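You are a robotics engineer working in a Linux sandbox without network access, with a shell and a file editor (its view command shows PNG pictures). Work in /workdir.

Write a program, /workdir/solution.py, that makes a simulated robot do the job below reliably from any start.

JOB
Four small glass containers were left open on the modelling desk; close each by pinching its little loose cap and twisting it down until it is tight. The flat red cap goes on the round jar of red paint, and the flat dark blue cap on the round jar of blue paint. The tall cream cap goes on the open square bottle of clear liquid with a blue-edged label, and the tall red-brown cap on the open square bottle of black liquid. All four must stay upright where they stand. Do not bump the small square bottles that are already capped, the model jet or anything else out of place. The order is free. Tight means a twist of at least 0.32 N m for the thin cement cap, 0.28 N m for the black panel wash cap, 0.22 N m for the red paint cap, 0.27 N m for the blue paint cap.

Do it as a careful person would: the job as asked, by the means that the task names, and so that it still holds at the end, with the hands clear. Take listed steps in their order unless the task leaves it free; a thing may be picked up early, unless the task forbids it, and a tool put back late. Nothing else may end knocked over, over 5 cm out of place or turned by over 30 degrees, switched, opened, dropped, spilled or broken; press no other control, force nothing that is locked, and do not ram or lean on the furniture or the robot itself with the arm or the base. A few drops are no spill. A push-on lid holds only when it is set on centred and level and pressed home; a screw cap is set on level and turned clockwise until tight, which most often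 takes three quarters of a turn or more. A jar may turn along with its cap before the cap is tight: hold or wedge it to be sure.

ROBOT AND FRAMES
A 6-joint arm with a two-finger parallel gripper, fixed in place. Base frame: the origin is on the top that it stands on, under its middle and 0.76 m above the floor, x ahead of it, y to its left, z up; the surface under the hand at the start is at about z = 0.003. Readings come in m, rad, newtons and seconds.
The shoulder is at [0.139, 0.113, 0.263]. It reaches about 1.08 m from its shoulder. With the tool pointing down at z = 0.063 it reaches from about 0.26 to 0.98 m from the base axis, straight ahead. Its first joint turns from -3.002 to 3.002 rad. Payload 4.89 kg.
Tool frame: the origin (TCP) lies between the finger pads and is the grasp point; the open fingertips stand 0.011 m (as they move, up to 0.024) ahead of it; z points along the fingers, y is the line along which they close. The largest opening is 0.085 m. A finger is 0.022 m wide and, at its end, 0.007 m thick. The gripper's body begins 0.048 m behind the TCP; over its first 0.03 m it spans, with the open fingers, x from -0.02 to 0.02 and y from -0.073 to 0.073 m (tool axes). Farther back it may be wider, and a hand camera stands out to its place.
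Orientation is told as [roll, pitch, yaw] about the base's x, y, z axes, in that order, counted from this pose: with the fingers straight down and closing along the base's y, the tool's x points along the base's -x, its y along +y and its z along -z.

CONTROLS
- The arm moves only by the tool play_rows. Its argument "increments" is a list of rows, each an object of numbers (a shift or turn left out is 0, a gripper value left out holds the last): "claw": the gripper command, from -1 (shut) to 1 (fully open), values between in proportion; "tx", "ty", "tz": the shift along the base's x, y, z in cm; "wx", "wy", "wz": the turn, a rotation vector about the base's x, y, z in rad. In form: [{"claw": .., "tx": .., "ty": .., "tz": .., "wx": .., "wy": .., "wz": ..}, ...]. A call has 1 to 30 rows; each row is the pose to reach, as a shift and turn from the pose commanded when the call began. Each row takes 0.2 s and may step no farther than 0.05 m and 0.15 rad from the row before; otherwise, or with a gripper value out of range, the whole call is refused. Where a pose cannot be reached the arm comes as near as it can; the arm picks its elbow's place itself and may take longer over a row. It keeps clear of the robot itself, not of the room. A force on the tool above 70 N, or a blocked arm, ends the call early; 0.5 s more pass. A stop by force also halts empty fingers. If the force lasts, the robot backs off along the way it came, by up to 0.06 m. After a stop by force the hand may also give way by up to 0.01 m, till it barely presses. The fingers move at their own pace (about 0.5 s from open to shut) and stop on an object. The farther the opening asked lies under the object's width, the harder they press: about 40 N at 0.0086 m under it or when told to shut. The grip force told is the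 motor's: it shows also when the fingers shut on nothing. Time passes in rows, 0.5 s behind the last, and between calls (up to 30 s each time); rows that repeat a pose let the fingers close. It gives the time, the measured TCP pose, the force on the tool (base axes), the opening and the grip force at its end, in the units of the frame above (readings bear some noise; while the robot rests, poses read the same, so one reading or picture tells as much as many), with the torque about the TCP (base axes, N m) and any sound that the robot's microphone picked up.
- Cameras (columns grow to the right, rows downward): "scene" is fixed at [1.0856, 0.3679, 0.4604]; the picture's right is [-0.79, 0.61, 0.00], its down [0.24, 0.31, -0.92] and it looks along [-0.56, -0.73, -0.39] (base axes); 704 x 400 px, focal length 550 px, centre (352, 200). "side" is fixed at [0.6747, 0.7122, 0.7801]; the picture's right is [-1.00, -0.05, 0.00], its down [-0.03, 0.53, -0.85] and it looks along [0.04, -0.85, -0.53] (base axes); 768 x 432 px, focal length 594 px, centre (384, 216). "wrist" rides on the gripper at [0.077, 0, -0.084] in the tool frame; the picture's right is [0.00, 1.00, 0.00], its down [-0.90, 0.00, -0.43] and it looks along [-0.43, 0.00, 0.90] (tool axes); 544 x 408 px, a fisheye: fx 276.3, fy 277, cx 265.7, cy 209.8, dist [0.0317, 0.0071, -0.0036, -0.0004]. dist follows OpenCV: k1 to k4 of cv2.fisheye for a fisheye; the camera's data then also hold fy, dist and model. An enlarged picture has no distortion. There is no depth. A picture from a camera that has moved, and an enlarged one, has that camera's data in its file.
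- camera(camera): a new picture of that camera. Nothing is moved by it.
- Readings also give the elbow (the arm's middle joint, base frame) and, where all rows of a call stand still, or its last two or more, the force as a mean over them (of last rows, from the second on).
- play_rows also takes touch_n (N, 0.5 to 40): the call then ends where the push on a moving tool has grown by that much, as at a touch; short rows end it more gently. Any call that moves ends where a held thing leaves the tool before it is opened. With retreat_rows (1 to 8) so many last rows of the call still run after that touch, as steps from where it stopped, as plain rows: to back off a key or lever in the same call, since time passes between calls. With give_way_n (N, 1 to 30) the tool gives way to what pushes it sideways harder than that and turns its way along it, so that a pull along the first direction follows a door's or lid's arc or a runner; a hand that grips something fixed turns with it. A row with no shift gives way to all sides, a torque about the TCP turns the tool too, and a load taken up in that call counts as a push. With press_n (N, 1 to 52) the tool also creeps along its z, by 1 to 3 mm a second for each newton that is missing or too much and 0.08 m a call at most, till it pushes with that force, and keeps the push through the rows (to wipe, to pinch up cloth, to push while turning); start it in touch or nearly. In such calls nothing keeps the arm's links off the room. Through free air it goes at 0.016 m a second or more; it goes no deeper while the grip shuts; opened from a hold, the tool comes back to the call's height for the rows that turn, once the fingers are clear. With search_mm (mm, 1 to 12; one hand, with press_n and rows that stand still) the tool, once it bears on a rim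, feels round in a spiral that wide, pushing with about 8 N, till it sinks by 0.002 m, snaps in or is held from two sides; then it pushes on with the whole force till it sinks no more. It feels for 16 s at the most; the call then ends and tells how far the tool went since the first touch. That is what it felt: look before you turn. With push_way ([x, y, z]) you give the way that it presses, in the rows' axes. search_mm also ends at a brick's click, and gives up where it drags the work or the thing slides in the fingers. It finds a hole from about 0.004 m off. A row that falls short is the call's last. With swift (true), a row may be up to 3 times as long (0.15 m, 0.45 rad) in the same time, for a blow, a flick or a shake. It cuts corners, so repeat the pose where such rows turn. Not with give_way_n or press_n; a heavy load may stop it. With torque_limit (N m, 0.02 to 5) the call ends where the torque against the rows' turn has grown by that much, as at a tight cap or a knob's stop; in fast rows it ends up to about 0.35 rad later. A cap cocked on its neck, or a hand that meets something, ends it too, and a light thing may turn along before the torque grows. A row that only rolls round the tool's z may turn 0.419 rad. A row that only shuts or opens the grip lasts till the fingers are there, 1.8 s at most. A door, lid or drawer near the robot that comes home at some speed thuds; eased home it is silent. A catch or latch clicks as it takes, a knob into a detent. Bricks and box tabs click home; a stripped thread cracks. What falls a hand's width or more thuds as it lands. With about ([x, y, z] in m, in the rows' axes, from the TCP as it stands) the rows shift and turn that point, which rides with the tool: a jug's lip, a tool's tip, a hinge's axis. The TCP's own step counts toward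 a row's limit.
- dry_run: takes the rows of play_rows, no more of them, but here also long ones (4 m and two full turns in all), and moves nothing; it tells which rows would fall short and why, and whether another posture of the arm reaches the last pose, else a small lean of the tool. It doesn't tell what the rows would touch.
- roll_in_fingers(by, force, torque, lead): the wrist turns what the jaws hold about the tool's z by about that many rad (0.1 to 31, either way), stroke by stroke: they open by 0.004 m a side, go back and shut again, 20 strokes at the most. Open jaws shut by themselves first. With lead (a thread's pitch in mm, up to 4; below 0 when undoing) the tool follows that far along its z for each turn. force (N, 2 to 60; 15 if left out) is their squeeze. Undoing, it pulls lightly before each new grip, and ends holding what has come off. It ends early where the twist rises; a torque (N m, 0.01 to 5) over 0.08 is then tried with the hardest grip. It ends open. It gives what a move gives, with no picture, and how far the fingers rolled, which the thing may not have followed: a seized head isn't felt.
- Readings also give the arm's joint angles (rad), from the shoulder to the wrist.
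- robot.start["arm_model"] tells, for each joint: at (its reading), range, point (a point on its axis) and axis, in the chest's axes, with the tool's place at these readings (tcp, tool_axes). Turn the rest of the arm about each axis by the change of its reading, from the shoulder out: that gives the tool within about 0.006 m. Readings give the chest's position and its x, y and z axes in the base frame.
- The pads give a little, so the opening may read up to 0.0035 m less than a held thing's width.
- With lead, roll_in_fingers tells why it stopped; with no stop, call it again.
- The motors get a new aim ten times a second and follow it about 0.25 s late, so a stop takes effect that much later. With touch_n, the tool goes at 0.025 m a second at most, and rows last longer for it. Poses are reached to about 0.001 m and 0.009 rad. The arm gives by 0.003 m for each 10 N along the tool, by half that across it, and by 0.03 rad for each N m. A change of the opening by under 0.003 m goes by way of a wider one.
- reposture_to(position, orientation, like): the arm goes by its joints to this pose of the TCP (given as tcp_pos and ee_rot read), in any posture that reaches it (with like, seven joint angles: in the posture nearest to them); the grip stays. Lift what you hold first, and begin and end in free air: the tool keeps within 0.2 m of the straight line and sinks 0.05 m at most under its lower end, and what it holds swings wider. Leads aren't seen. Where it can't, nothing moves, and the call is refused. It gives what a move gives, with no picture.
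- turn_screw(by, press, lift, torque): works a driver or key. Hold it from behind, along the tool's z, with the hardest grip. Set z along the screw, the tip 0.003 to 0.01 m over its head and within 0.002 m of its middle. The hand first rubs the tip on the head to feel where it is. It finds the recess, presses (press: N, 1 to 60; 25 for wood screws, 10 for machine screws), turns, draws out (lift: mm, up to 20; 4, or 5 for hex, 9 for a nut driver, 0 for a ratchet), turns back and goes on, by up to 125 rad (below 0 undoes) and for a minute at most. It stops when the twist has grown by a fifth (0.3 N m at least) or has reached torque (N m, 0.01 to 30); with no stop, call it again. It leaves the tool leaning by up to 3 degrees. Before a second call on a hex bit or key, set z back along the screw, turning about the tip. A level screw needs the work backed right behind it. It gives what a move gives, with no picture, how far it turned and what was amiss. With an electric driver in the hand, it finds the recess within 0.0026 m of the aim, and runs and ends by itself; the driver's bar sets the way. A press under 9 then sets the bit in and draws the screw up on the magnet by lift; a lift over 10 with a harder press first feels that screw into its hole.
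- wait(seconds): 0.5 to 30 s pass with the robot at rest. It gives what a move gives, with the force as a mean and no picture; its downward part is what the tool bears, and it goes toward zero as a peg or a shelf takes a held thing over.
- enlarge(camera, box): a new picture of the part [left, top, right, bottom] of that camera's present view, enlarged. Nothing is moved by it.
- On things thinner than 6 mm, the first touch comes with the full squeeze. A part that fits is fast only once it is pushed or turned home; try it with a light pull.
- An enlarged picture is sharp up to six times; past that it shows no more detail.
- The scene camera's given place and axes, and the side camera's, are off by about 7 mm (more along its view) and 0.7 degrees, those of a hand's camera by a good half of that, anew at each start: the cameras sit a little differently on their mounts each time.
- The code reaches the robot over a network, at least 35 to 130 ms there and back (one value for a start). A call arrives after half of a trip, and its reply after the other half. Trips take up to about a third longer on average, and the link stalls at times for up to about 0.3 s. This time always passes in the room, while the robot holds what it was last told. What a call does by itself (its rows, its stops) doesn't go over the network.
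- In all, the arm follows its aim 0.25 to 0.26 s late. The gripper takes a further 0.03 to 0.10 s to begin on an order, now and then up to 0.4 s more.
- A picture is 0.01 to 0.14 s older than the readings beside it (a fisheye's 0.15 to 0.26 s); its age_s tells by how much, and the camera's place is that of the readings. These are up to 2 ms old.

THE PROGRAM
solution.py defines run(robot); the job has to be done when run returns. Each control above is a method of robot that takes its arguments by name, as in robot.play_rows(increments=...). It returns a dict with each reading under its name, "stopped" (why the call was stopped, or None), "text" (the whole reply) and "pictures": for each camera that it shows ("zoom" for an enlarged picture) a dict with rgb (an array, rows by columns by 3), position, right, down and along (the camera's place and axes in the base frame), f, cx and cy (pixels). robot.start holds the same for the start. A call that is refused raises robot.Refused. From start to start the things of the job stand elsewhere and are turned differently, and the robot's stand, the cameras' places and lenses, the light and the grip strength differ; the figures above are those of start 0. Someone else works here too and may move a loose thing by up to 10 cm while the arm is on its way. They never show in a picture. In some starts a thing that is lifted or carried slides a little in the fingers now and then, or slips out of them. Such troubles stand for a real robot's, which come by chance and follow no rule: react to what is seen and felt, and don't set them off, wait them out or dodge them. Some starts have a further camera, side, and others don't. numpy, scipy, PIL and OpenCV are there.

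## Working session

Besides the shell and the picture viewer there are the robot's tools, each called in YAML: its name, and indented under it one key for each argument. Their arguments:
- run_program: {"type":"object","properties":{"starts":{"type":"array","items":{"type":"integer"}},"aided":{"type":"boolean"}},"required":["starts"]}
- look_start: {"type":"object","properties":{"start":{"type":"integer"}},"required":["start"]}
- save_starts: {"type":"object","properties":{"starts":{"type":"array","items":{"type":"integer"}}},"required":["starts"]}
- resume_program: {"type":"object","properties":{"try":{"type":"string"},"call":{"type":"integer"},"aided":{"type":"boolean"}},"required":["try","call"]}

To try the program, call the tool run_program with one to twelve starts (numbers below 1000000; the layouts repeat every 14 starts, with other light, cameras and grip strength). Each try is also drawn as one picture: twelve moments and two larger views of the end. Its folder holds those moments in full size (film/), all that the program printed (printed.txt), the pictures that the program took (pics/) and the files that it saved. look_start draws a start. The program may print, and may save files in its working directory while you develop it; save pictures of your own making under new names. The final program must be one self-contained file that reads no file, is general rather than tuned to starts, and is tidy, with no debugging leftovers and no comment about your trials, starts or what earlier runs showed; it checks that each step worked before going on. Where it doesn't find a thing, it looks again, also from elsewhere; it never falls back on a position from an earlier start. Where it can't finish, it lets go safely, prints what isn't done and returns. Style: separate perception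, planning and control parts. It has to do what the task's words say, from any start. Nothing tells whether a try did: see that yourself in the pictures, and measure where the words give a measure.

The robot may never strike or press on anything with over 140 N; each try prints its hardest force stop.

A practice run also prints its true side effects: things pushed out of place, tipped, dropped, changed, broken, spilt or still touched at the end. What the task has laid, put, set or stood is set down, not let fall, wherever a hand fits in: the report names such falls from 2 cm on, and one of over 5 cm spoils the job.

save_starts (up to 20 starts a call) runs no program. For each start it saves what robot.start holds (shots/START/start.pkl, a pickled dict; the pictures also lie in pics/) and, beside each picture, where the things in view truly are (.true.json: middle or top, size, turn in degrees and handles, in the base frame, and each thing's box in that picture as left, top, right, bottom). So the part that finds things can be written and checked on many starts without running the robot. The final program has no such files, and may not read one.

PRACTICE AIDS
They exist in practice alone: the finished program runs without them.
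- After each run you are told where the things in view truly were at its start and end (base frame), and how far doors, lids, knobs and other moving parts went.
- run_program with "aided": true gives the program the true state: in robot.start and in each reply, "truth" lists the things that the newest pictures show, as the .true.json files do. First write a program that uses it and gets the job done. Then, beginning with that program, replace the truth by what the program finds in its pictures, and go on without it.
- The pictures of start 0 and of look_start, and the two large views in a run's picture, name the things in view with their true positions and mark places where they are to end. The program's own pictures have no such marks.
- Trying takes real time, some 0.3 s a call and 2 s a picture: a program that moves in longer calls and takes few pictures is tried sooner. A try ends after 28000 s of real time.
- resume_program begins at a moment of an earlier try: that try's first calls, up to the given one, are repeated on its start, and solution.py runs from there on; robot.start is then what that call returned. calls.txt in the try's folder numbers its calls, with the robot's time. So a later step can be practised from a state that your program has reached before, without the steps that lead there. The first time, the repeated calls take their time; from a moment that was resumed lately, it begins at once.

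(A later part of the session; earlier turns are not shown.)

```bash
cd /workdir && wc -l parts/*.py dev/trace.py && cat build.sh
```

```text
   16 parts/p0_head.py
  259 parts/p1_geometry.py
  146 parts/p2_room.py
  147 parts/p3_stereo.py
  153 parts/p4_things.py
  191 parts/p6_planning.py
  176 parts/p7_arm.py
  370 parts/p8_task.py
   48 dev/trace.py
 1506 total
cd /workdir; cat parts/p*.py $@ > solution.py; python -m py_compile solution.py
```

```bash
cd /workdir && cat parts/p0_head.py parts/p1_geometry.py parts/p7_arm.py
```

```text
"""Puts the four loose caps on their containers and twists them tight."""

import itertools
from contextlib import suppress
from dataclasses import dataclass, replace

import cv2
import numpy as np
from scipy import ndimage
from scipy.optimize import least_squares
from scipy.sparse import coo_matrix
from scipy.sparse.csgraph import connected_components
from scipy.spatial import cKDTree
from scipy.spatial.transform import Rotation


# ======================================================================================
# Geometry: rotations, cameras, and the shapes of the arm and the hand
# ======================================================================================

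UP = np.array([0.0, 0.0, 1.0])
FINGERS_DOWN = np.diag([-1.0, 1.0, -1.0])
FULL_OPENING = 0.085


def unit(v):
    v = np.asarray(v, float)
    return v / np.maximum(np.linalg.norm(v, axis=-1, keepdims=True), 1e-12)


def wrap(angle):
    return (angle + np.pi) % (2 * np.pi) - np.pi


def dot(a, b):
    return (a * b).sum(-1)


def turn(vector):
    vector = np.asarray(vector, float)
    return Rotation.from_rotvec(vector.reshape(-1, 3)).as_matrix().reshape(vector.shape + (3,))


def turn_between(a, b):
    """The rotation vector that takes the axes a to the axes b."""
    return Rotation.from_matrix(b @ a.T).as_rotvec()


def heading(angle):
    return np.stack([np.cos(angle), np.sin(angle), np.zeros_like(angle)], -1)


def tool_axes(yaw, pitch=0.0, bank=0.0):
    """Fingers down and the camera looking along yaw, leant within the pads' plane (pitch) and across it (bank)."""
    about_x, about_y, about_z = (turn(np.multiply.outer(angle, axis)) for angle, axis in zip((bank, pitch, yaw), np.eye(3)))
    return about_z @ FINGERS_DOWN @ about_x @ about_y


def at_height(point, z):
    return np.array([point[0], point[1], z])


def circle(centre, radius, count, axis=UP):
    """Points of a circle and their outward directions."""
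    first = unit(np.cross(axis, UP if abs(axis[2]) < 0.9 else [0.0, -1.0, 0.0]))
    angles = np.linspace(0, 2 * np.pi, count, endpoint=False)
    outward = np.outer(np.cos(angles), first) + np.outer(np.sin(angles), np.cross(axis, first))
    return centre + radius * outward, outward


class View:
    """A picture with the pose and the lens of its camera."""

    def __init__(self, picture, hand=None):
        self.rgb = np.ascontiguousarray(picture["rgb"])
        self.given_position = np.array(picture["position"], float)
        axes = np.array([picture["right"], picture["down"], picture["along"]], float).T
        self.given_axes = Rotation.from_matrix(axes).as_matrix()
        self.position, self.axes = self.given_position, self.given_axes
        self.focal = np.array([picture["f"], picture.get("fy", picture["f"])], float)
        self.dist = np.array(picture["dist"], float) if picture.get("model") == "fisheye" else None
        self.centre = np.array([picture["cx"], picture["cy"]], float) - 0.5
        self.size = np.array(self.rgb.shape[1::-1])
        self.clear = np.ones(self.rgb.shape[:2], bool) if hand is None else ~self._hidden_by(*hand)

    def _hidden_by(self, position, axes, opening):
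        """The pixels that show the hand, what is between its fingers, or the rim of the lens."""
        pixels = self.pixels()
        rays, lens = self.rays(pixels) @ axes, (self.position - position) @ axes
        hidden = np.linalg.norm(pixels - self.centre, axis=-1) > (np.inf if self.dist is None else 1.08 * self.focal[0])
        for _, x, _, y, z in hand_boxes(opening):
            if 0 < x < lens[0]:
                points = lens + rays * (x + 0.002 - lens[0]) / np.minimum(rays[..., :1], -1e-6)
                hidden |= (abs(points[..., 1]) < y + 0.003) & (points[..., 2] < z + 0.004)
        return hidden

    def hide(self, centres, radii):
        """Marks what lies behind these balls as not seen."""
        clear = self.clear.astype(np.uint8)
        for centre, radius in zip(centres, radii):
            depth = (centre - self.position) @ self.axes[:, 2]
            if depth > radius:
                cv2.circle(clear, self.project(centre).astype(int), int(self.focal[0] * radius / depth) + 6, 0, -1)
        self.clear = clear > 0
        return self

    def pixels(self):
        return np.stack(np.meshgrid(*map(np.arange, self.size)), -1)

    def remount(self, correction):
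        """Applies a shift and a turn, in the camera's own axes, to its given pose."""
        self.position = self.given_position + self.given_axes @ correction[:3]
        self.axes = self.given_axes @ turn(correction[3:6])
        return self

    def _bend(self, angle):
        k, square = self.dist, angle * angle
        return 1 + square * (k[0] + square * (k[1] + square * (k[2] + square * k[3])))

    def project(self, points):
        local = (np.asarray(points) - self.position) @ self.axes
        across, depth = local[..., :2], local[..., 2:]
        if self.dist is None:
            plane = across / np.maximum(depth, 1e-4)
        else:
            radius = np.hypot(across[..., :1], across[..., 1:]) + 1e-9
            angle = np.minimum(np.arctan2(radius, depth), 1.5)
            plane = across / radius * angle * self._bend(angle)
        return plane * self.focal + self.centre

    def local_rays(self, pixels):
        plane = (np.asarray(pixels, float) - self.centre) / self.focal
        if self.dist is None:
            return unit(np.concatenate([plane, np.ones_like(plane[..., :1])], -1))
        radius = np.hypot(plane[..., :1], plane[..., 1:]) + 1e-9
        angle = radius
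        for _ in range(6):
            angle = radius / self._bend(angle)
        return np.concatenate([plane / radius * np.sin(angle), np.cos(angle)], -1)

    def rays(self, pixels):
        return self.local_rays(pixels) @ self.axes.T

    def on_level(self, pixels, z):
        rays = self.rays(pixels)
        return self.position + rays * (z - self.position[2]) / np.minimum(rays[..., 2:], -0.02)

    def inside(self, pixels, border=0):
        return ((pixels >= border) & (pixels <= self.size - 1 - border)).all(-1)


def sample(image, pixels):
    """Bilinear values of an image at an array of pixels."""
    pixels = np.asarray(pixels, np.float32)
    flat = pixels.reshape(-1, 2)
    padded = np.resize(flat, (-(-len(flat) // 256), 256, 2))
    values = cv2.remap(image, padded, None, cv2.INTER_LINEAR, borderMode=cv2.BORDER_REPLICATE)
    return values.reshape((-1,) + image.shape[2:])[:len(flat)].reshape(pixels.shape[:-1] + image.shape[2:])


def knuckle(opening):
    """Tool y and z of the pivot that carries a finger."""
    swing = opening / 2 - 0.0057
    return 0.0132 + swing, np.sqrt(0.0575 ** 2 - swing ** 2) - 0.0775


def tip_ahead(opening):
    """How far the fingertips stand ahead of the TCP."""
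    return knuckle(opening)[1] + 0.0445


def hand_boxes(opening):
    """The hand as boxes (x from, x to, |y| from, |y| to, z of the front) that reach back to the wrist."""
    y, z = knuckle(opening)
    pad = opening / 2
    elbow_y = 0.060 + 0.09 * opening
    links = [(y + 0.024 + share * (elbow_y - y - 0.018), z - 0.001 - 0.040 * max(share - 0.25, 0))
             for share in (0.0, 0.25, 0.5, 0.75, 1.0)]
    return np.array([(-0.011, 0.011, pad, pad + 0.0075, z + 0.0445),
                     (-0.011, 0.011, pad, pad + 0.0140, z + 0.0390),
                     (-0.020, 0.020, pad, y + 0.0080, z + 0.0080),
                     (-0.020, 0.020, 0.0, y + 0.0080, -0.048),
                     (-0.020, 0.020, 0.0, 0.045, -0.060),
                     (-0.038, 0.038, 0.0, 0.038, -0.088),
                     (-0.056, 0.0, 0.0, 0.020, -0.074),
                     (0.060, 0.102, 0.0, 0.018, -0.076)]
                    + [(-0.015, 0.015, pad, outer, front) for outer, front in links])


def hand_clearance(points, position, axes, boxes):
    """The least distance from the hand's boxes to any of the points (x, y, z, doubt), with its doubt added."""
    x, y, z = np.float32((points[:, :3] - position) @ axes).T
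    back, front, inner, outer, ahead = np.float32(boxes).T[:, :, None]
    dx = np.maximum(np.maximum(back - x, x - front), 0)
    dy = np.maximum(np.maximum(inner - abs(y), abs(y) - outer), 0)
    dz = np.maximum(z - ahead, 0)
    return (np.sqrt((dx * dx + dy * dy + dz * dz).min(0)) + points[:, 3]).min(initial=1.0)


HAND_BALLS = np.array([(0, 0, -0.125, 0.040), (0, 0, -0.090, 0.042), (-0.042, 0, -0.098, 0.030),
                       (0.082, 0, -0.097, 0.024), (0.052, 0, -0.115, 0.016), (0, 0, 0.010, 0.022)]
                      + [(0, side * y, z, radius) for side in (-1, 1) for y, z, radius in
                         ((0.052, -0.078, 0.018), (0.040, -0.045, 0.024), (0.018, -0.020, 0.024), (0.020, 0.010, 0.016))])


class Linkage:
    """Closed-form kinematics of the arm with its elbow up, sized from the arm's own model.

    A posture is (x, y, z of the TCP, lean about x, lean about y, angle of the last joint).
    """

    def __init__(self, start):
        model = start["arm_model"]
        chest, chest_axes = np.array(start["chest position"]), np.array(start["chest axes"]).T
        base, shoulder, _, elbow, wrist1, wrist2, wrist3 = np.array(model["point"]) @ chest_axes.T + chest
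        left = chest_axes @ model["axis"][1]
        link = chest_axes @ model["axis"][5]
        wrist3 = wrist2 + link * ((wrist3 - wrist2) @ link)
        self.base = base
        self.offsets = [(point - base) @ left for point in (shoulder, elbow, wrist2)]
        self.upper_arm = np.linalg.norm(np.cross(elbow - shoulder, left))
        self.forearm = np.linalg.norm(wrist1 - elbow)
        self.wrist = np.linalg.norm(wrist3 - wrist2)
        self.hand = np.linalg.norm(chest_axes @ model["tcp"] + chest - wrist3)
        self.roll_limit = min(abs(end) for end in model["range"][6]) - 0.2

    def _joints(self, position, along):
        """Points and axes of the six joints, and the slack left in the arm's reach."""
        wrist3 = position - self.hand * along
        out = wrist3 - self.base
        aside = np.arcsin(np.minimum(self.offsets[2] / np.hypot(out[..., 0], out[..., 1]), 1.0))
        left = heading(np.arctan2(out[..., 1], out[..., 0]) - aside + np.pi / 2)
        link = unit(np.cross(along, left))
        wrist2 = wrist3 - self.wrist * link
        wrist1 = wrist2 - (self.offsets[2] - self.offsets[1]) * left
        root = self.base + self.offsets[1] * left
        span = np.linalg.norm(wrist1 - root, axis=-1, keepdims=True)
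        ahead = (wrist1 - root) / span
        part = (self.upper_arm ** 2 - self.forearm ** 2 + span ** 2) / (2 * span)
        elbow = root + part * ahead + np.sqrt(np.maximum(self.upper_arm ** 2 - part ** 2, 0)) * np.cross(ahead, left)
        slack = np.minimum(self.upper_arm + self.forearm - span, span - 0.12)[..., 0]
        return (self.base, self.base + self.offsets[0] * left, elbow, wrist1, wrist2, wrist3), \
               (UP, left, left, left, link, along), slack

    def _roll(self, position, axes):
        left = self._joints(position, axes[..., 2])[1][1]
        return np.arctan2(dot(np.cross(left, axes[..., 1]), axes[..., 2]), dot(left, axes[..., 1]))

    def posture(self, position, axes):
        tilt = np.cross(-UP, axes[..., 2])
        lean = unit(tilt) * np.arctan2(np.linalg.norm(tilt, axis=-1), -axes[..., 2, 2])[..., None]
        return np.concatenate([position, lean[..., :2], self._roll(position, axes)[..., None]], -1)

    def pose(self, posture):
        position, axes = posture[..., :3], turn(posture[..., 3:] * [1, 1, 0]) @ FINGERS_DOWN
        return position, axes @ turn((posture[..., 5] - self._roll(position, axes))[..., None] * UP)

    def balls(self, position, axes):
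        """Centres and radii of balls that cover the arm and the hand, and the slack left in the reach."""
        (_, shoulder, elbow, wrist1, wrist2, wrist3), (_, left, _, _, link, along), slack = \
            self._joints(position, axes[..., 2])
        outer_elbow = elbow + (self.offsets[0] - self.offsets[1]) * left
        forearm = elbow + 0.09 * unit(wrist1 - elbow)
        tubes = ((shoulder, outer_elbow, 0.059, 0.059, 9), (outer_elbow + 0.015 * left, elbow, 0.060, 0.060, 6),
                 (elbow, forearm, 0.060, 0.042, 4), (forearm, wrist1, 0.041, 0.041, 12),
                 (wrist1 - 0.036 * left, wrist2, 0.041, 0.042, 7), (wrist2 - 0.020 * link, wrist3, 0.043, 0.043, 4),
                 (wrist3 - 0.020 * along, wrist3 + 0.085 * along, 0.043, 0.043, 4))
        centres = [np.linspace(a, b, count, axis=-2) for a, b, _, _, count in tubes]
        radii = [np.linspace(first, last, count) for _, _, first, last, count in tubes]
        hand = position[..., None, :] + HAND_BALLS[:, :3] @ np.swapaxes(axes, -1, -2)
        return np.concatenate(centres + [hand], -2), np.concatenate(radii + [HAND_BALLS[:, 3]]), slack

    def jacobian(self, position, axes):
        points, joint_axes, _ = self._joints(position, axes[:, 2])
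        return np.vstack([np.cross(joint_axes, position - np.array(points)).T, np.transpose(joint_axes)])


# ======================================================================================
# Control: the arm, the fingers and the hand's camera
# ======================================================================================

JOINT_GIVE = np.array([0.27, 0.27, 0.27, 0.53, 0.53, 0.53]) * 1e-3
TOOL_GIVE = np.array([0.16e-3, 0.16e-3, 0.32e-3])
TOOL_TILT = 0.028
THREAD_LEAD = 0.0042 / (2 * np.pi)


class Setback(Exception):
    """A step did not work out."""


class Arm:
    """Drives the robot in absolute poses and keeps its latest readings."""

    def __init__(self, robot):
        self.robot = robot
        self.linkage = Linkage(robot.start)
        self.opening = FULL_OPENING
        self._read(robot.start)

    def _read(self, reply):
        self.position = np.array(reply["tcp_pos"], float)
        self.axes = Rotation.from_euler("xyz", reply["ee_rot"]).as_matrix() @ FINGERS_DOWN
        self.force = np.array(reply["force"], float)
        self.width = reply["width"]
        return reply.get("stopped")

    def _play(self, steps, rest=1, **options):
        """Plays rows of (shift, turn), the last one repeated, and tells why they stopped, if they did."""
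        claw = float(np.clip(2 * self.opening / FULL_OPENING - 1, -1, 1))
        rows = [dict(zip(("tx", "ty", "tz", "wx", "wy", "wz"), map(float, np.r_[100 * step[:3], step[3:]])), claw=claw)
                for step in list(steps) + [steps[-1]] * rest]
        return self._read(self.robot.play_rows(increments=rows, **options))

    def _ramp(self, step, count, **options):
        return self._play(np.linspace(0, 1, count + 1)[1:, None] * step, **options)

    def _error(self, position, axes):
        return np.r_[position - self.position, turn_between(self.axes, axes)]

    def _follow(self, positions, axes, pace, **options):
        """Goes through closely spaced poses, by no more than pace in a row, and tells why it stopped, if it did."""
        while len(positions):
            steps = np.c_[positions - self.position, Rotation.from_matrix(axes @ self.axes.T).as_rotvec()]
            rows = [np.zeros(6)]
            for done, step in enumerate(steps, 1):
                following = steps[done] - rows[-1] if done < len(steps) else np.full(6, np.inf)
                if np.linalg.norm(following[:3]) > pace or np.linalg.norm(following[3:]) > 0.14:
                    rows.append(step)
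                    if len(rows) > 26 or np.linalg.norm(step[3:]) > 2.6:
                        break
            stopped = self._play(rows[1:], **options)
            if stopped:
                return stopped
            positions, axes = positions[done:], axes[done:]
        return None

    def _line(self, position, axes):
        steps = np.linspace(0, 1, 151)[1:, None] * self._error(position, axes)
        return self.position + steps[:, :3], turn(steps[:, 3:]) @ self.axes

    def follow(self, positions, axes, pace=0.04):
        """Goes through poses that ought to be free."""
        stopped = self._follow(positions, axes, pace)
        if stopped:
            raise Setback(f"a move was cut short ({stopped})")

    def move(self, position, axes, pace=0.02):
        self.follow(*self._line(position, axes), pace)

    def lift_off(self, height):
        """Rises from whatever the fingertips bear on; parting from it may end a call early."""
        goal = self.position + height * UP, self.axes
        if self._follow(*self._line(*goal), 0.003):
            self.move(*goal)

    def feel_toward(self, position, axes, pace):
        """Goes straight toward a pose, and tells whether it touched something on the way."""
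        return bool(self._follow(*self._line(position, axes), pace, touch_n=4))

    def posture(self):
        return self.linkage.posture(self.position, self.axes)

    def travel(self, route):
        self.follow(*self.linkage.pose(along_route(route, 300)[0]))

    def settle(self, position, axes):
        """Takes out what is left of the error in the pose."""
        for _ in range(4):
            error = self._error(position, axes)
            if np.linalg.norm(error[:2]) < 0.0004 and abs(error[2]) < 0.0008 and np.linalg.norm(error[3:]) < 0.007:
                break
            self.move(self.position + 0.8 * error[:3], turn(0.8 * error[3:]) @ self.axes)

    def set_opening(self, opening):
        self.opening = opening
        self._play([np.zeros(6)])

    def _flex(self, position, axes, pivot):
        """How far the tool shifts and turns for each newton that pushes it up at the pivot."""
        load = np.r_[UP, np.cross(pivot - position, UP)]
        jacobian = self.linkage.jacobian(position, axes)
        return jacobian @ (JOINT_GIVE * (load @ jacobian)) + np.r_[axes @ (TOOL_GIVE * axes[2]), TOOL_TILT * load[3:]]

    def press(self, force, pivot):
        """Bears straight down on the pivot, leaning against the arm's flex so that nothing is dragged."""
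        for _ in range(6):
            missing = force - self.force[2]
            if abs(missing) < 1.5 and np.linalg.norm(self.force[:2]) < 2.5:
                break
            step = -self._flex(self.position, self.axes, pivot) * (missing * 0.85 if missing > 10 else missing)
            step[:2] += 0.18e-3 * self.force[:2]
            if self._ramp(step, int(abs(missing) / 8) + 1, rest=3):
                break

    def relieve(self, pivot):
        """Takes the load off the pivot."""
        for _ in range(3):
            if self.force[2] < 3:
                break
            self._ramp(self._flex(self.position, self.axes, pivot) * self.force[2], int(self.force[2] / 12) + 1, rest=2)

    def feel_for_hole(self):
        """Feels round on a rim till what the hand holds sinks in."""
        self._play([np.zeros(6)], rest=4, press_n=10, search_mm=4, push_way=[0.0, 0.0, -1.0])

    def twist(self, pivot, angle, pace, torque):
        """Screws clockwise round the upright through the pivot, keeping its load; tells whether the torque stopped it."""
        load, steps = self.force[2], []
        bent = load * self._flex(self.position, self.axes, pivot)
        for turned in np.linspace(0, angle, int(np.ceil(abs(angle) / pace)) + 1)[1:]:
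            spin = turn(-turned * UP)
            position = pivot + spin @ (self.position - pivot) - THREAD_LEAD * turned * UP
            bend = load * self._flex(position, spin @ self.axes, pivot)
            steps.append(np.r_[position - self.position - bend[:3] + bent[:3], turn_between(turn(-bent[3:]), turn(-bend[3:]) @ spin)])
        stopped = self._play(steps, rest=2, torque_limit=torque)
        return "torque" in (stopped or "")


class Eye:
    """Takes pictures with the hand's camera, corrected for the way it is mounted."""

    def __init__(self, arm):
        self.arm = arm
        self.correction = np.zeros(6)
        self.in_tool = View(arm.robot.start["pictures"]["wrist"])
        self.in_tool.position = arm.axes.T @ (self.in_tool.position - arm.position)
        self.in_tool.axes = arm.axes.T @ self.in_tool.axes

    def view_of(self, picture, with_hand=False):
        arm = self.arm
        return View(picture, None if with_hand else (arm.position, arm.axes, np.clip(arm.width, 0, FULL_OPENING))).remount(self.correction)

    def wide(self):
        return self.view_of(self.arm.robot.camera(camera="wrist")["pictures"]["wrist"])

    def close(self, target, half, with_hand=False):
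        """An enlarged view of what lies within half of the target."""
        local = self.arm.axes.T @ (target - self.arm.position)
        reach = self.in_tool.focal * half / np.linalg.norm(local - self.in_tool.position)
        box = np.clip(self.in_tool.project(local) + [-reach, reach], 0, self.in_tool.size).ravel()
        return self.view_of(self.arm.robot.enlarge(camera="wrist", box=[int(side) for side in box])["pictures"]["zoom"], with_hand)

    def all_round(self, pictures=None):
        """Views from every camera; in those of the fixed ones the arm is left out."""
        robot, arm = self.arm.robot, self.arm
        pictures = pictures or {name: robot.camera(camera=name)["pictures"][name] for name in robot.start["pictures"]}
        centres, radii, _ = arm.linkage.balls(arm.position, arm.axes)
        fingers = arm.position + [(0, side * (arm.width / 2 + 0.012), z) for side in (-1, 1) for z in (0, -0.03, -0.06)] @ arm.axes.T
        return [self.view_of(picture) if name == "wrist" else View(picture).hide(np.vstack([centres, fingers]), np.r_[radii, [0.022] * 6])
                for name, picture in pictures.items()]
```

```bash
cd /workdir && cat parts/p8_task.py dev/trace.py
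```

```text
# ======================================================================================
# The task: looking round, and closing one container after the other
# ======================================================================================

TALLEST_CLUTTER = 0.19
HOVER = 0.07
PINCH_PRESS, FINGERTIP_PRESS = 20.0, 63.0
SEAT_TORQUE = 0.08
ATTEMPTS = 4


class Scout:
    """Moves the hand's camera about, and keeps what is known of the desk."""

    def __init__(self, arm):
        self.arm, self.eye = arm, Eye(arm)
        self.places = {}
        self.mat = self.lamp = self.wall = self.obstacles = None
        self.views = self.cloud = self.white = None

    def points(self, *left_out):
        """The clutter and the things of the job, but for these."""
        return np.vstack([self.cloud] + [hull_of(kind, foot) for kind, foot in self.places.items() if kind not in left_out])

    def note(self, kind, foot):
        """Keeps where a thing stands, or with None that it stands nowhere."""
        self.places.pop(kind, None)
        if foot is not None:
            self.places[kind] = foot
        self._map()

    def _map(self):
        points = self.points()
        self.obstacles = Obstacles(self.arm.linkage, self.lamp, self.wall, points[points[:, 2] > self.mat[2] + 0.008])

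    def _map_roughly(self, ceiling):
        self.wall = wall_behind(self.lamp)[0]
        self.obstacles = Obstacles(self.arm.linkage, self.lamp, self.wall, ceiling=ceiling)

    def reach(self, posture):
        """Goes to a posture, if it is one and there is a free way; tells whether it did."""
        route = None if posture is None else plan_route(self.obstacles, self.arm.posture(), posture)
        if route is not None:
            self.arm.travel(route)
        return route is not None

    def face(self, target, distance, yaw, pitch, berth):
        return self.reach(plan_view(self.obstacles, self.eye.in_tool.position, target, distance, yaw, pitch, berth))

    def find_room(self):
        """Finds the mat and the lamp, and returns the hand's views of the lamp."""
        arm = self.arm
        views = self.eye.all_round(arm.robot.start["pictures"])
        for _ in range(4):
            mat = find_mat(views, 0.0)
            self.lamp = mat and find_lamp(views, *mat)
            if self.lamp is not None:
                break
            arm.feel_toward(arm.position + 0.04 * UP, arm.axes, 0.005)
            views += self.eye.all_round()
        else:
            raise Setback("the mat and the lamp can't be made out")
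        self.mat, lamp_views = mat[0], []
        arm.set_opening(0.02)
        for swing in (-0.3, 0.5):
            toward = unit(at_height(self.lamp, 0.0) - self.mat)
            self._map_roughly(min(TALLEST_CLUTTER, arm.position[2] - 0.05))
            if self.face(self.mat + 0.32 * toward + 0.24 * UP, 0.42, np.arctan2(toward[1], toward[0]) + swing, -0.9, 0.05):
                lamp_views.append(self.eye.wide())
                better = find_lamp(views + lamp_views, *mat)
                self.lamp = self.lamp if better is None else better
        return lamp_views

    def _raster(self, across, along):
        """Views from above, at spots that count from the mat's middle toward the wall and along it, away from the lamp."""
        yaw, views = self.lamp[2], []
        away = heading(yaw) * np.sign(heading(yaw) @ (self.mat - at_height(self.lamp, 0.0)))
        for row, depth in enumerate(across):
            for step in along[::1 - 2 * (row % 2)]:
                target = self.mat + step * away - depth * heading(yaw + np.pi / 2)
                if self.face(target, 0.37, yaw + np.pi * (row % 2 - 0.5), (0.27, 0.09)[len(views) % 2], 0.03):
                    views.append(self.eye.wide())
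        if len(views) < 8:
            raise Setback("the desk can't be looked over")
        return views

    def survey(self):
        """Looks the desk over: gauges the camera's mount, and maps the lamp, the wall and the clutter."""
        lamp_views = self.find_room()
        self._map_roughly(TALLEST_CLUTTER)
        self.views = self._raster((-0.06, 0.07, 0.20, 0.33), np.arange(-0.15, 0.31, 0.075))
        self.eye.correction = find_mount(self.views)[0]
        for view in self.views + lamp_views:
            view.remount(self.eye.correction)
        if lamp_views:
            self.lamp = refine_lamp(lamp_views, self.lamp)
        self.cloud = tidied(edge_cloud(self.views, 220, 0.22, 0.002, 2))
        self.wall = find_wall(self.cloud, wall_behind(self.lamp)[0])
        self.mat = at_height(self.mat, np.median(self.cloud[abs(self.cloud[:, 2]) < 0.015, 2]))
        self.white = white_of(self.views)
        self._map()

    def _round(self, target, distance, take):
        """What take gives with the camera on three sides of the target."""
        yaws = np.arctan2(target[1], target[0]) - 0.25 + np.array([-2.1, 0.0, 2.1]) * (1 if self.arm.posture()[5] > 0 else -1)
        return [take() for yaw in yaws if self.face(target, distance, yaw, 0.0, 0.02)]

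    def _spots(self, kind):
        """Spots worth a close look: where the thing was, what wide views round there show, and what the whole desk shows."""
        middle = self.mat - 0.1 * self.wall[:3]
        spots = [self.places[kind]] if kind in self.places else likely_spots(self.views, self.white, kind, middle, 0.42)
        yield from spots
        if spots:
            last = at_height(spots[0], self.mat[2])
            yield from likely_spots(self._round(last, 0.3, self.eye.wide), self.white, kind, last, 0.18)
        self.views = self._raster((0.38, 0.26, 0.14, 0.02, -0.10), np.arange(-0.25, 0.36, 0.12))
        yield from likely_spots(self.views, self.white, kind, middle, 0.5)

    def locate(self, kind):
        """Finds a thing, makes sure of it from close by, and returns where its foot is."""
        missed = []
        for spot in self._spots(kind):
            target = spot + kind.rings[0][0] * UP
            views = self._round(target, 0.2, lambda: self.eye.close(target, 0.07))
            foot, match = fit_in_space(views, kind, spot) if len(views) > 1 else (spot, 0.0)
            if match > 0.4 and tint_mismatch(views, self.white, kind, foot) < 1.7:
                for vacated in [foot] + [old for old in missed[:1] if np.linalg.norm(old - foot) < 0.12]:
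                    self.cloud = self.cloud[~belongs_to(self.cloud, kind, vacated)]
                self.note(kind, foot)
                return foot
            missed.append(spot)
        self.note(kind, None)
        raise Setback(f"the {kind.name} can't be found")

    def sees(self, kind):
        """Whether a close look from here shows a thing where it is taken to be."""
        foot = self.places[kind]
        seen, match = fit_on_level([self.eye.close(foot + kind.rings[0][0] * UP, 0.045)], kind, foot)
        return match > 0.25 and np.linalg.norm(seen - foot) < 0.002


class Capper:
    """Picks a cap up, sets it on its container, screws it down and tightens it."""

    def __init__(self, arm, scout):
        self.arm, self.scout = arm, scout
        self.carried = None
        self.source = None
        self.low = False

    def _is_on(self, job):
        cap, container = self.scout.places.get(job.cap), self.scout.places.get(job.container)
        return cap is not None and container is not None and np.linalg.norm((cap - container)[:2]) < 0.006 \
            and 0 < cap[2] - container[2] < job.container.height - 0.002

    def _turnings(self, job, grips):
        scout = self.scout
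        return turning_stances(scout.obstacles, scout.points(job.cap, job.container), job, scout.places[job.container], grips)

    def pick_stance(self, job):
        scout = self.scout
        return plan_pick(scout.obstacles, scout.points(job.cap), scout.places[job.cap], self._turnings(job, pinches(job.cap)))

    def _hover(self, stance, place, kind=None):
        """Goes to stand off from a place, and makes sure that the thing there has not been moved."""
        if stance is None:
            raise Setback("there is no room for the hand")
        position, axes = stance.pose(place)
        position = position - HOVER * axes[:, 2]
        for checked in (kind, None):
            if not self.scout.reach(self.arm.linkage.posture(position, axes)):
                raise Setback("there is no free way")
            self.arm.settle(position, axes)
            if checked is None or self.scout.sees(kind):
                return
            before = self.scout.places[kind]
            if np.linalg.norm(self.scout.locate(kind) - before) > 0.002:
                raise Setback(f"the {kind.name} has been moved")

    def _descend(self, stance, place):
        self.low = True
        if self.arm.feel_toward(*stance.pose(place), 0.005):
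            raise Setback("the hand met something on its way down")
        self.arm.settle(*stance.pose(place))

    def _touch_down(self, stance, place):
        """Sinks till what the hand holds rests on something, no lower than the place; returns where the held point is."""
        if not self.arm.feel_toward(*stance.pose(place), 0.0015):
            raise Setback("there was nothing to bear on")
        return self._held_point(stance)

    def _held_point(self, stance):
        return self.arm.position + self.arm.axes @ stance.grip.hold

    def _rise(self):
        if self.low:
            self.arm.move(self.arm.position - HOVER * self.arm.axes[:, 2], self.arm.axes)
            self.low = False

    def _pinching(self, cap):
        return abs(self.arm.width - 2 * cap.radius) < 0.003

    def _pinch(self, cap):
        self.arm.set_opening(0.0)
        if not self._pinching(cap):
            self.arm.set_opening(2 * cap.radius + FINGER_GAP)
            raise Setback(f"the fingers did not close on the {cap.name}")

    def _pick(self, job):
        arm, foot = self.arm, self.scout.places[job.cap]
        stance = self.pick_stance(job)
        arm.set_opening(2 * job.cap.radius + FINGER_GAP)
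        self._hover(stance, foot, job.cap)
        self._descend(stance, foot)
        self._pinch(job.cap)
        self.carried = replace(stance.grip, hold=arm.axes.T @ (foot - arm.position) * [1, 0, 1])
        self.source = stance, foot
        self.scout.note(job.cap, None)
        self._rise()

    def _set_on(self, job):
        """Lowers the carried cap over the neck, and returns the stance that it is held in."""
        arm, foot = self.arm, self.scout.places[job.container]
        stance, = self._turnings(job, [self.carried])
        rim = foot + job.container.height * UP
        self._hover(stance, rim, job.container)
        if not self._pinching(job.cap):
            raise Setback(f"the {job.cap.name} has slipped out")
        self._descend(stance, rim + 0.006 * UP)
        try:
            if self._touch_down(stance, job.seat(foot) - 0.002 * UP)[2] > rim[2] - 0.002:
                arm.feel_for_hole()
            if self._held_point(stance)[2] > rim[2] - 0.002:
                raise Setback(f"the {job.cap.name} does not go over the neck")
        except Setback:
            arm.lift_off(0.012)
            raise
        self.carried = None
        self._track(job, stance)
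        return stance

    def _track(self, job, stance):
        """Notes where the pinched cap and the container under it are, and returns how far the cap is above its seat."""
        cap, places = self._held_point(stance), self.scout.places
        places[job.cap], places[job.container] = cap, at_height(cap, places[job.container][2])
        return cap[2] - job.seat(places[job.container])[2]

    def _take_hold(self, job):
        """Pinches a cap that is on its container already."""
        stance, foot = cheapest(self._turnings(job, pinches(job.cap))), self.scout.places[job.cap]
        self.arm.set_opening(2 * job.cap.radius + FINGER_GAP)
        self._hover(stance, foot, job.cap)
        self._descend(stance, foot)
        self._pinch(job.cap)
        return stance

    def _screw_down(self, job, stance):
        """Twists the pinched cap, stroke by stroke, till it is seated."""
        arm, stalls = self.arm, 0
        for _ in range(int(4.5 * np.pi / stance.sweep) + 1):
            arm.press(PINCH_PRESS, self._held_point(stance))
            stalls += arm.twist(self._held_point(stance), stance.sweep, 0.14, SEAT_TORQUE)
            gap = self._track(job, stance)
            foot = self.scout.places[job.cap]
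            arm.relieve(foot)
            arm.set_opening(stance.grip.opening)
            if stalls and gap < 0.0015 or stalls > 2:
                break
            turned = np.clip(-turn_between(stance.pose(foot)[1], arm.axes)[2], 0, np.pi)
            arm.follow(*stance.pose(foot, np.linspace(turned, 0, 150)))
            arm.settle(*stance.pose(foot))
            self._pinch(job.cap)
        else:
            arm.set_opening(stance.grip.opening)
        self.scout.note(job.cap, foot)
        self._rise()
        if gap > 0.002:
            raise Setback(f"the {job.cap.name} does not screw down")

    def _tighten(self, job):
        """Pins the container to the desk through its cap, so that it can't turn along, and twists till the torque is felt."""
        arm, scout = self.arm, self.scout
        top = scout.places[job.cap] + job.cap.height * UP
        stance = plan_press(scout.obstacles, scout.points(job.cap, job.container), top)
        arm.set_opening(PRESS_OPENING)
        self._hover(stance, top, job.cap)
        for torque in [1.35 * job.torque] + [job.torque + 0.015] * 4:
            self._descend(stance, top + 0.005 * UP)
            pivot = self._touch_down(stance, top - 0.005 * UP)
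            arm.press(FINGERTIP_PRESS, pivot)
            tight = arm.twist(pivot, stance.sweep, 0.12, torque)
            arm.relieve(pivot)
            arm.lift_off(0.005)
            if tight:
                break
        self._rise()
        if not tight:
            raise Setback(f"the {job.container.name} turns along with its cap")
        if not scout.sees(job.cap) and np.linalg.norm(scout.locate(job.cap) + job.cap.height * UP - top) > 0.01:
            raise Setback(f"the {job.container.name} is not where it stood")

    def _recover(self, job):
        """Gets clear after a setback; a cap that is still carried stays in the hand."""
        arm = self.arm
        if self.carried and not self._pinching(job.cap):
            self.carried = None
            self.scout.note(job.cap, at_height(arm.position, self.scout.mat[2]))
        if self.low and not self.carried:
            arm.relieve(arm.position)
            if arm.opening == 0:
                arm.set_opening(2 * job.cap.radius + FINGER_GAP)
            arm.lift_off(0.002)
        self._rise()

    def put_back(self, job):
        """Sets a cap that is still carried down where it was taken from."""
        if self.carried:
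            stance, foot = self.source
            self._hover(stance, foot)
            self.low = True
            self.arm.feel_toward(*stance.pose(foot + 0.004 * UP), 0.005)
            self.arm.feel_toward(*stance.pose(foot - 0.004 * UP), 0.0015)
            self.arm.set_opening(stance.grip.opening)
            self.carried = None
            self.scout.note(job.cap, foot)
            self._rise()

    def close(self, job):
        """Does a job, starting again after setbacks; returns None, or what stood in the way."""
        for attempt in range(ATTEMPTS):
            try:
                if attempt > 1:
                    self.put_back(job)
                for kind in (job.cap, job.container):
                    fresh = kind in self.scout.places and not attempt
                    if not (fresh or self._is_on(job) and kind is job.container or self.carried and kind is job.cap):
                        self.scout.locate(kind)
                if not (self.carried or self._is_on(job)):
                    self._pick(job)
                self._screw_down(job, self._set_on(job) if self.carried else self._take_hold(job))
                self._tighten(job)
                return None
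            except Setback as setback:
                trouble = str(setback)
                print(f"{job.container.name}: {trouble}")
                self._recover(job)
        self.put_back(job)
        return trouble


def run(robot):
    arm = Arm(robot)
    scout = Scout(arm)
    capper = Capper(arm, scout)
    left = dict.fromkeys(JOBS, "not reached")
    try:
        scout.survey()
        for kind in [job.cap for job in JOBS] + [job.container for job in JOBS]:
            with suppress(Setback):
                scout.locate(kind)
        stances = {job: capper.pick_stance(job) for job in JOBS if {job.cap, job.container} <= scout.places.keys()}
        for job in sorted(JOBS, key=lambda job: -stances[job].cost if stances.get(job) else 0):
            left[job] = capper.close(job)
        scout.face(scout.mat, 0.37, scout.lamp[2], 0.0, 0.03)
    except (Setback, robot.Refused) as trouble:
        print(f"Giving up: {trouble}")
    for job, trouble in left.items():
        print(f"{job.container.name}: " + (f"not done ({trouble})" if trouble else "closed and tight"))


# ---- dev tracing ----
import time as _time, inspect as _inspect, pickle as _pickle
np.set_printoptions(precision=1, suppress=True, linewidth=200)
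_T = {}
_state = {'t': 0, 'n': 0}
class _Spy:
    def __init__(s, r): s.r = r; s.start = r.start; s.Refused = r.Refused
    def __getattr__(s, n):
        def call(**k):
            rep = getattr(s.r, n)(**k); _state['n'] += 1; _state['t'] = rep.get('time', _state['t']); _state['rep'] = rep
            for t in rep.get('truth', []) or []: _T[t['name']] = t
            return rep
        return call
def _log(*a): print('[%d %.0f]' % (_state['n'], _state['t']), *a)
def _err(kind, foot):
    t = _T.get(kind.name)
    return None if t is None or foot is None else (foot - at_height(t['centre'], t['foot_top_z'][0])) * 1000
def _wrap(cls, name, after):
    f = getattr(cls, name) if cls else globals()[name]
    def g(*a, **k):
        r = f(*a, **k); after(r, *a); return r
    if cls: setattr(cls, name, g)
    else: globals()[name] = g
_st = lambda s: s and 'yaw %.0f pitch %.0f sweep %.0f hold %s cost %.2f' % (*np.degrees([s.yaw, s.grip.pitch, s.sweep]), s.grip.hold * 1000, s.cost)
def _caller():
    return [f.function for f in _inspect.stack(0)[2:7] if f.function not in ('g', '<lambda>', '_ramp', '_play', '_after_play')][:2]
def _after_play(r, s, *a):
    w = _caller()
    if r or w[0] in ('press', 'twist', 'feel_for_hole', 'set_opening'):
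        _log('   ', w[0], 'p', s.position * 1000, 'roll %.0f' % np.degrees(s.posture()[5]), 'F', s.force, 'w', s.width, (r or '')[:50])
    if w[0] == 'feel_for_hole': _log(_state['rep']['text'][:300])
_wrap(Arm, '_play', _after_play)
_wrap(Scout, 'find_room', lambda r, s: _log('lamp', s.lamp * 1000, 'mat', s.mat * 1000, len(r)))
def _after_survey(r, s):
    _log('survey', len(s.views), 'lamp', s.lamp * 1000, 'wall', s.wall * 1000, 'mount', s.eye.correction * 1000, 'level', s.mat[2], len(s.cloud)); np.save('cloud.npy', s.cloud.astype(np.float32))
_wrap(Scout, 'survey', _after_survey)
_wrap(None, 'fit_in_space', lambda r, v, k, near: _log('fit', k.name, len(v), r[0] * 1000, 'match %.2f' % r[1], 'err', _err(k, r[0])))
_wrap(None, 'fit_on_level', lambda r, v, k, near: len(v) == 1 and _log('glance', k.name, (r[0] - near) * 1000, 'match %.2f' % r[1], 'err', _err(k, near)))
_wrap(Capper, '_descend', lambda r, s, st, place: _log('down', _st(st)))
_wrap(Capper, '_track', lambda r, s, job, st: _log('  gap %.1f' % (r * 1000), s.scout.places[job.cap] * 1000))
_wrap(Capper, '_touch_down', lambda r, s, st, place: _log('  touch', r * 1000, 'above aim %.1f' % ((r - place)[2] * 1000)))
_run = run
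def run(robot):
    t = _time.process_time()
    try: _run(_Spy(robot))
    finally: _log('cpu %.0f' % (_time.process_time() - t))
```

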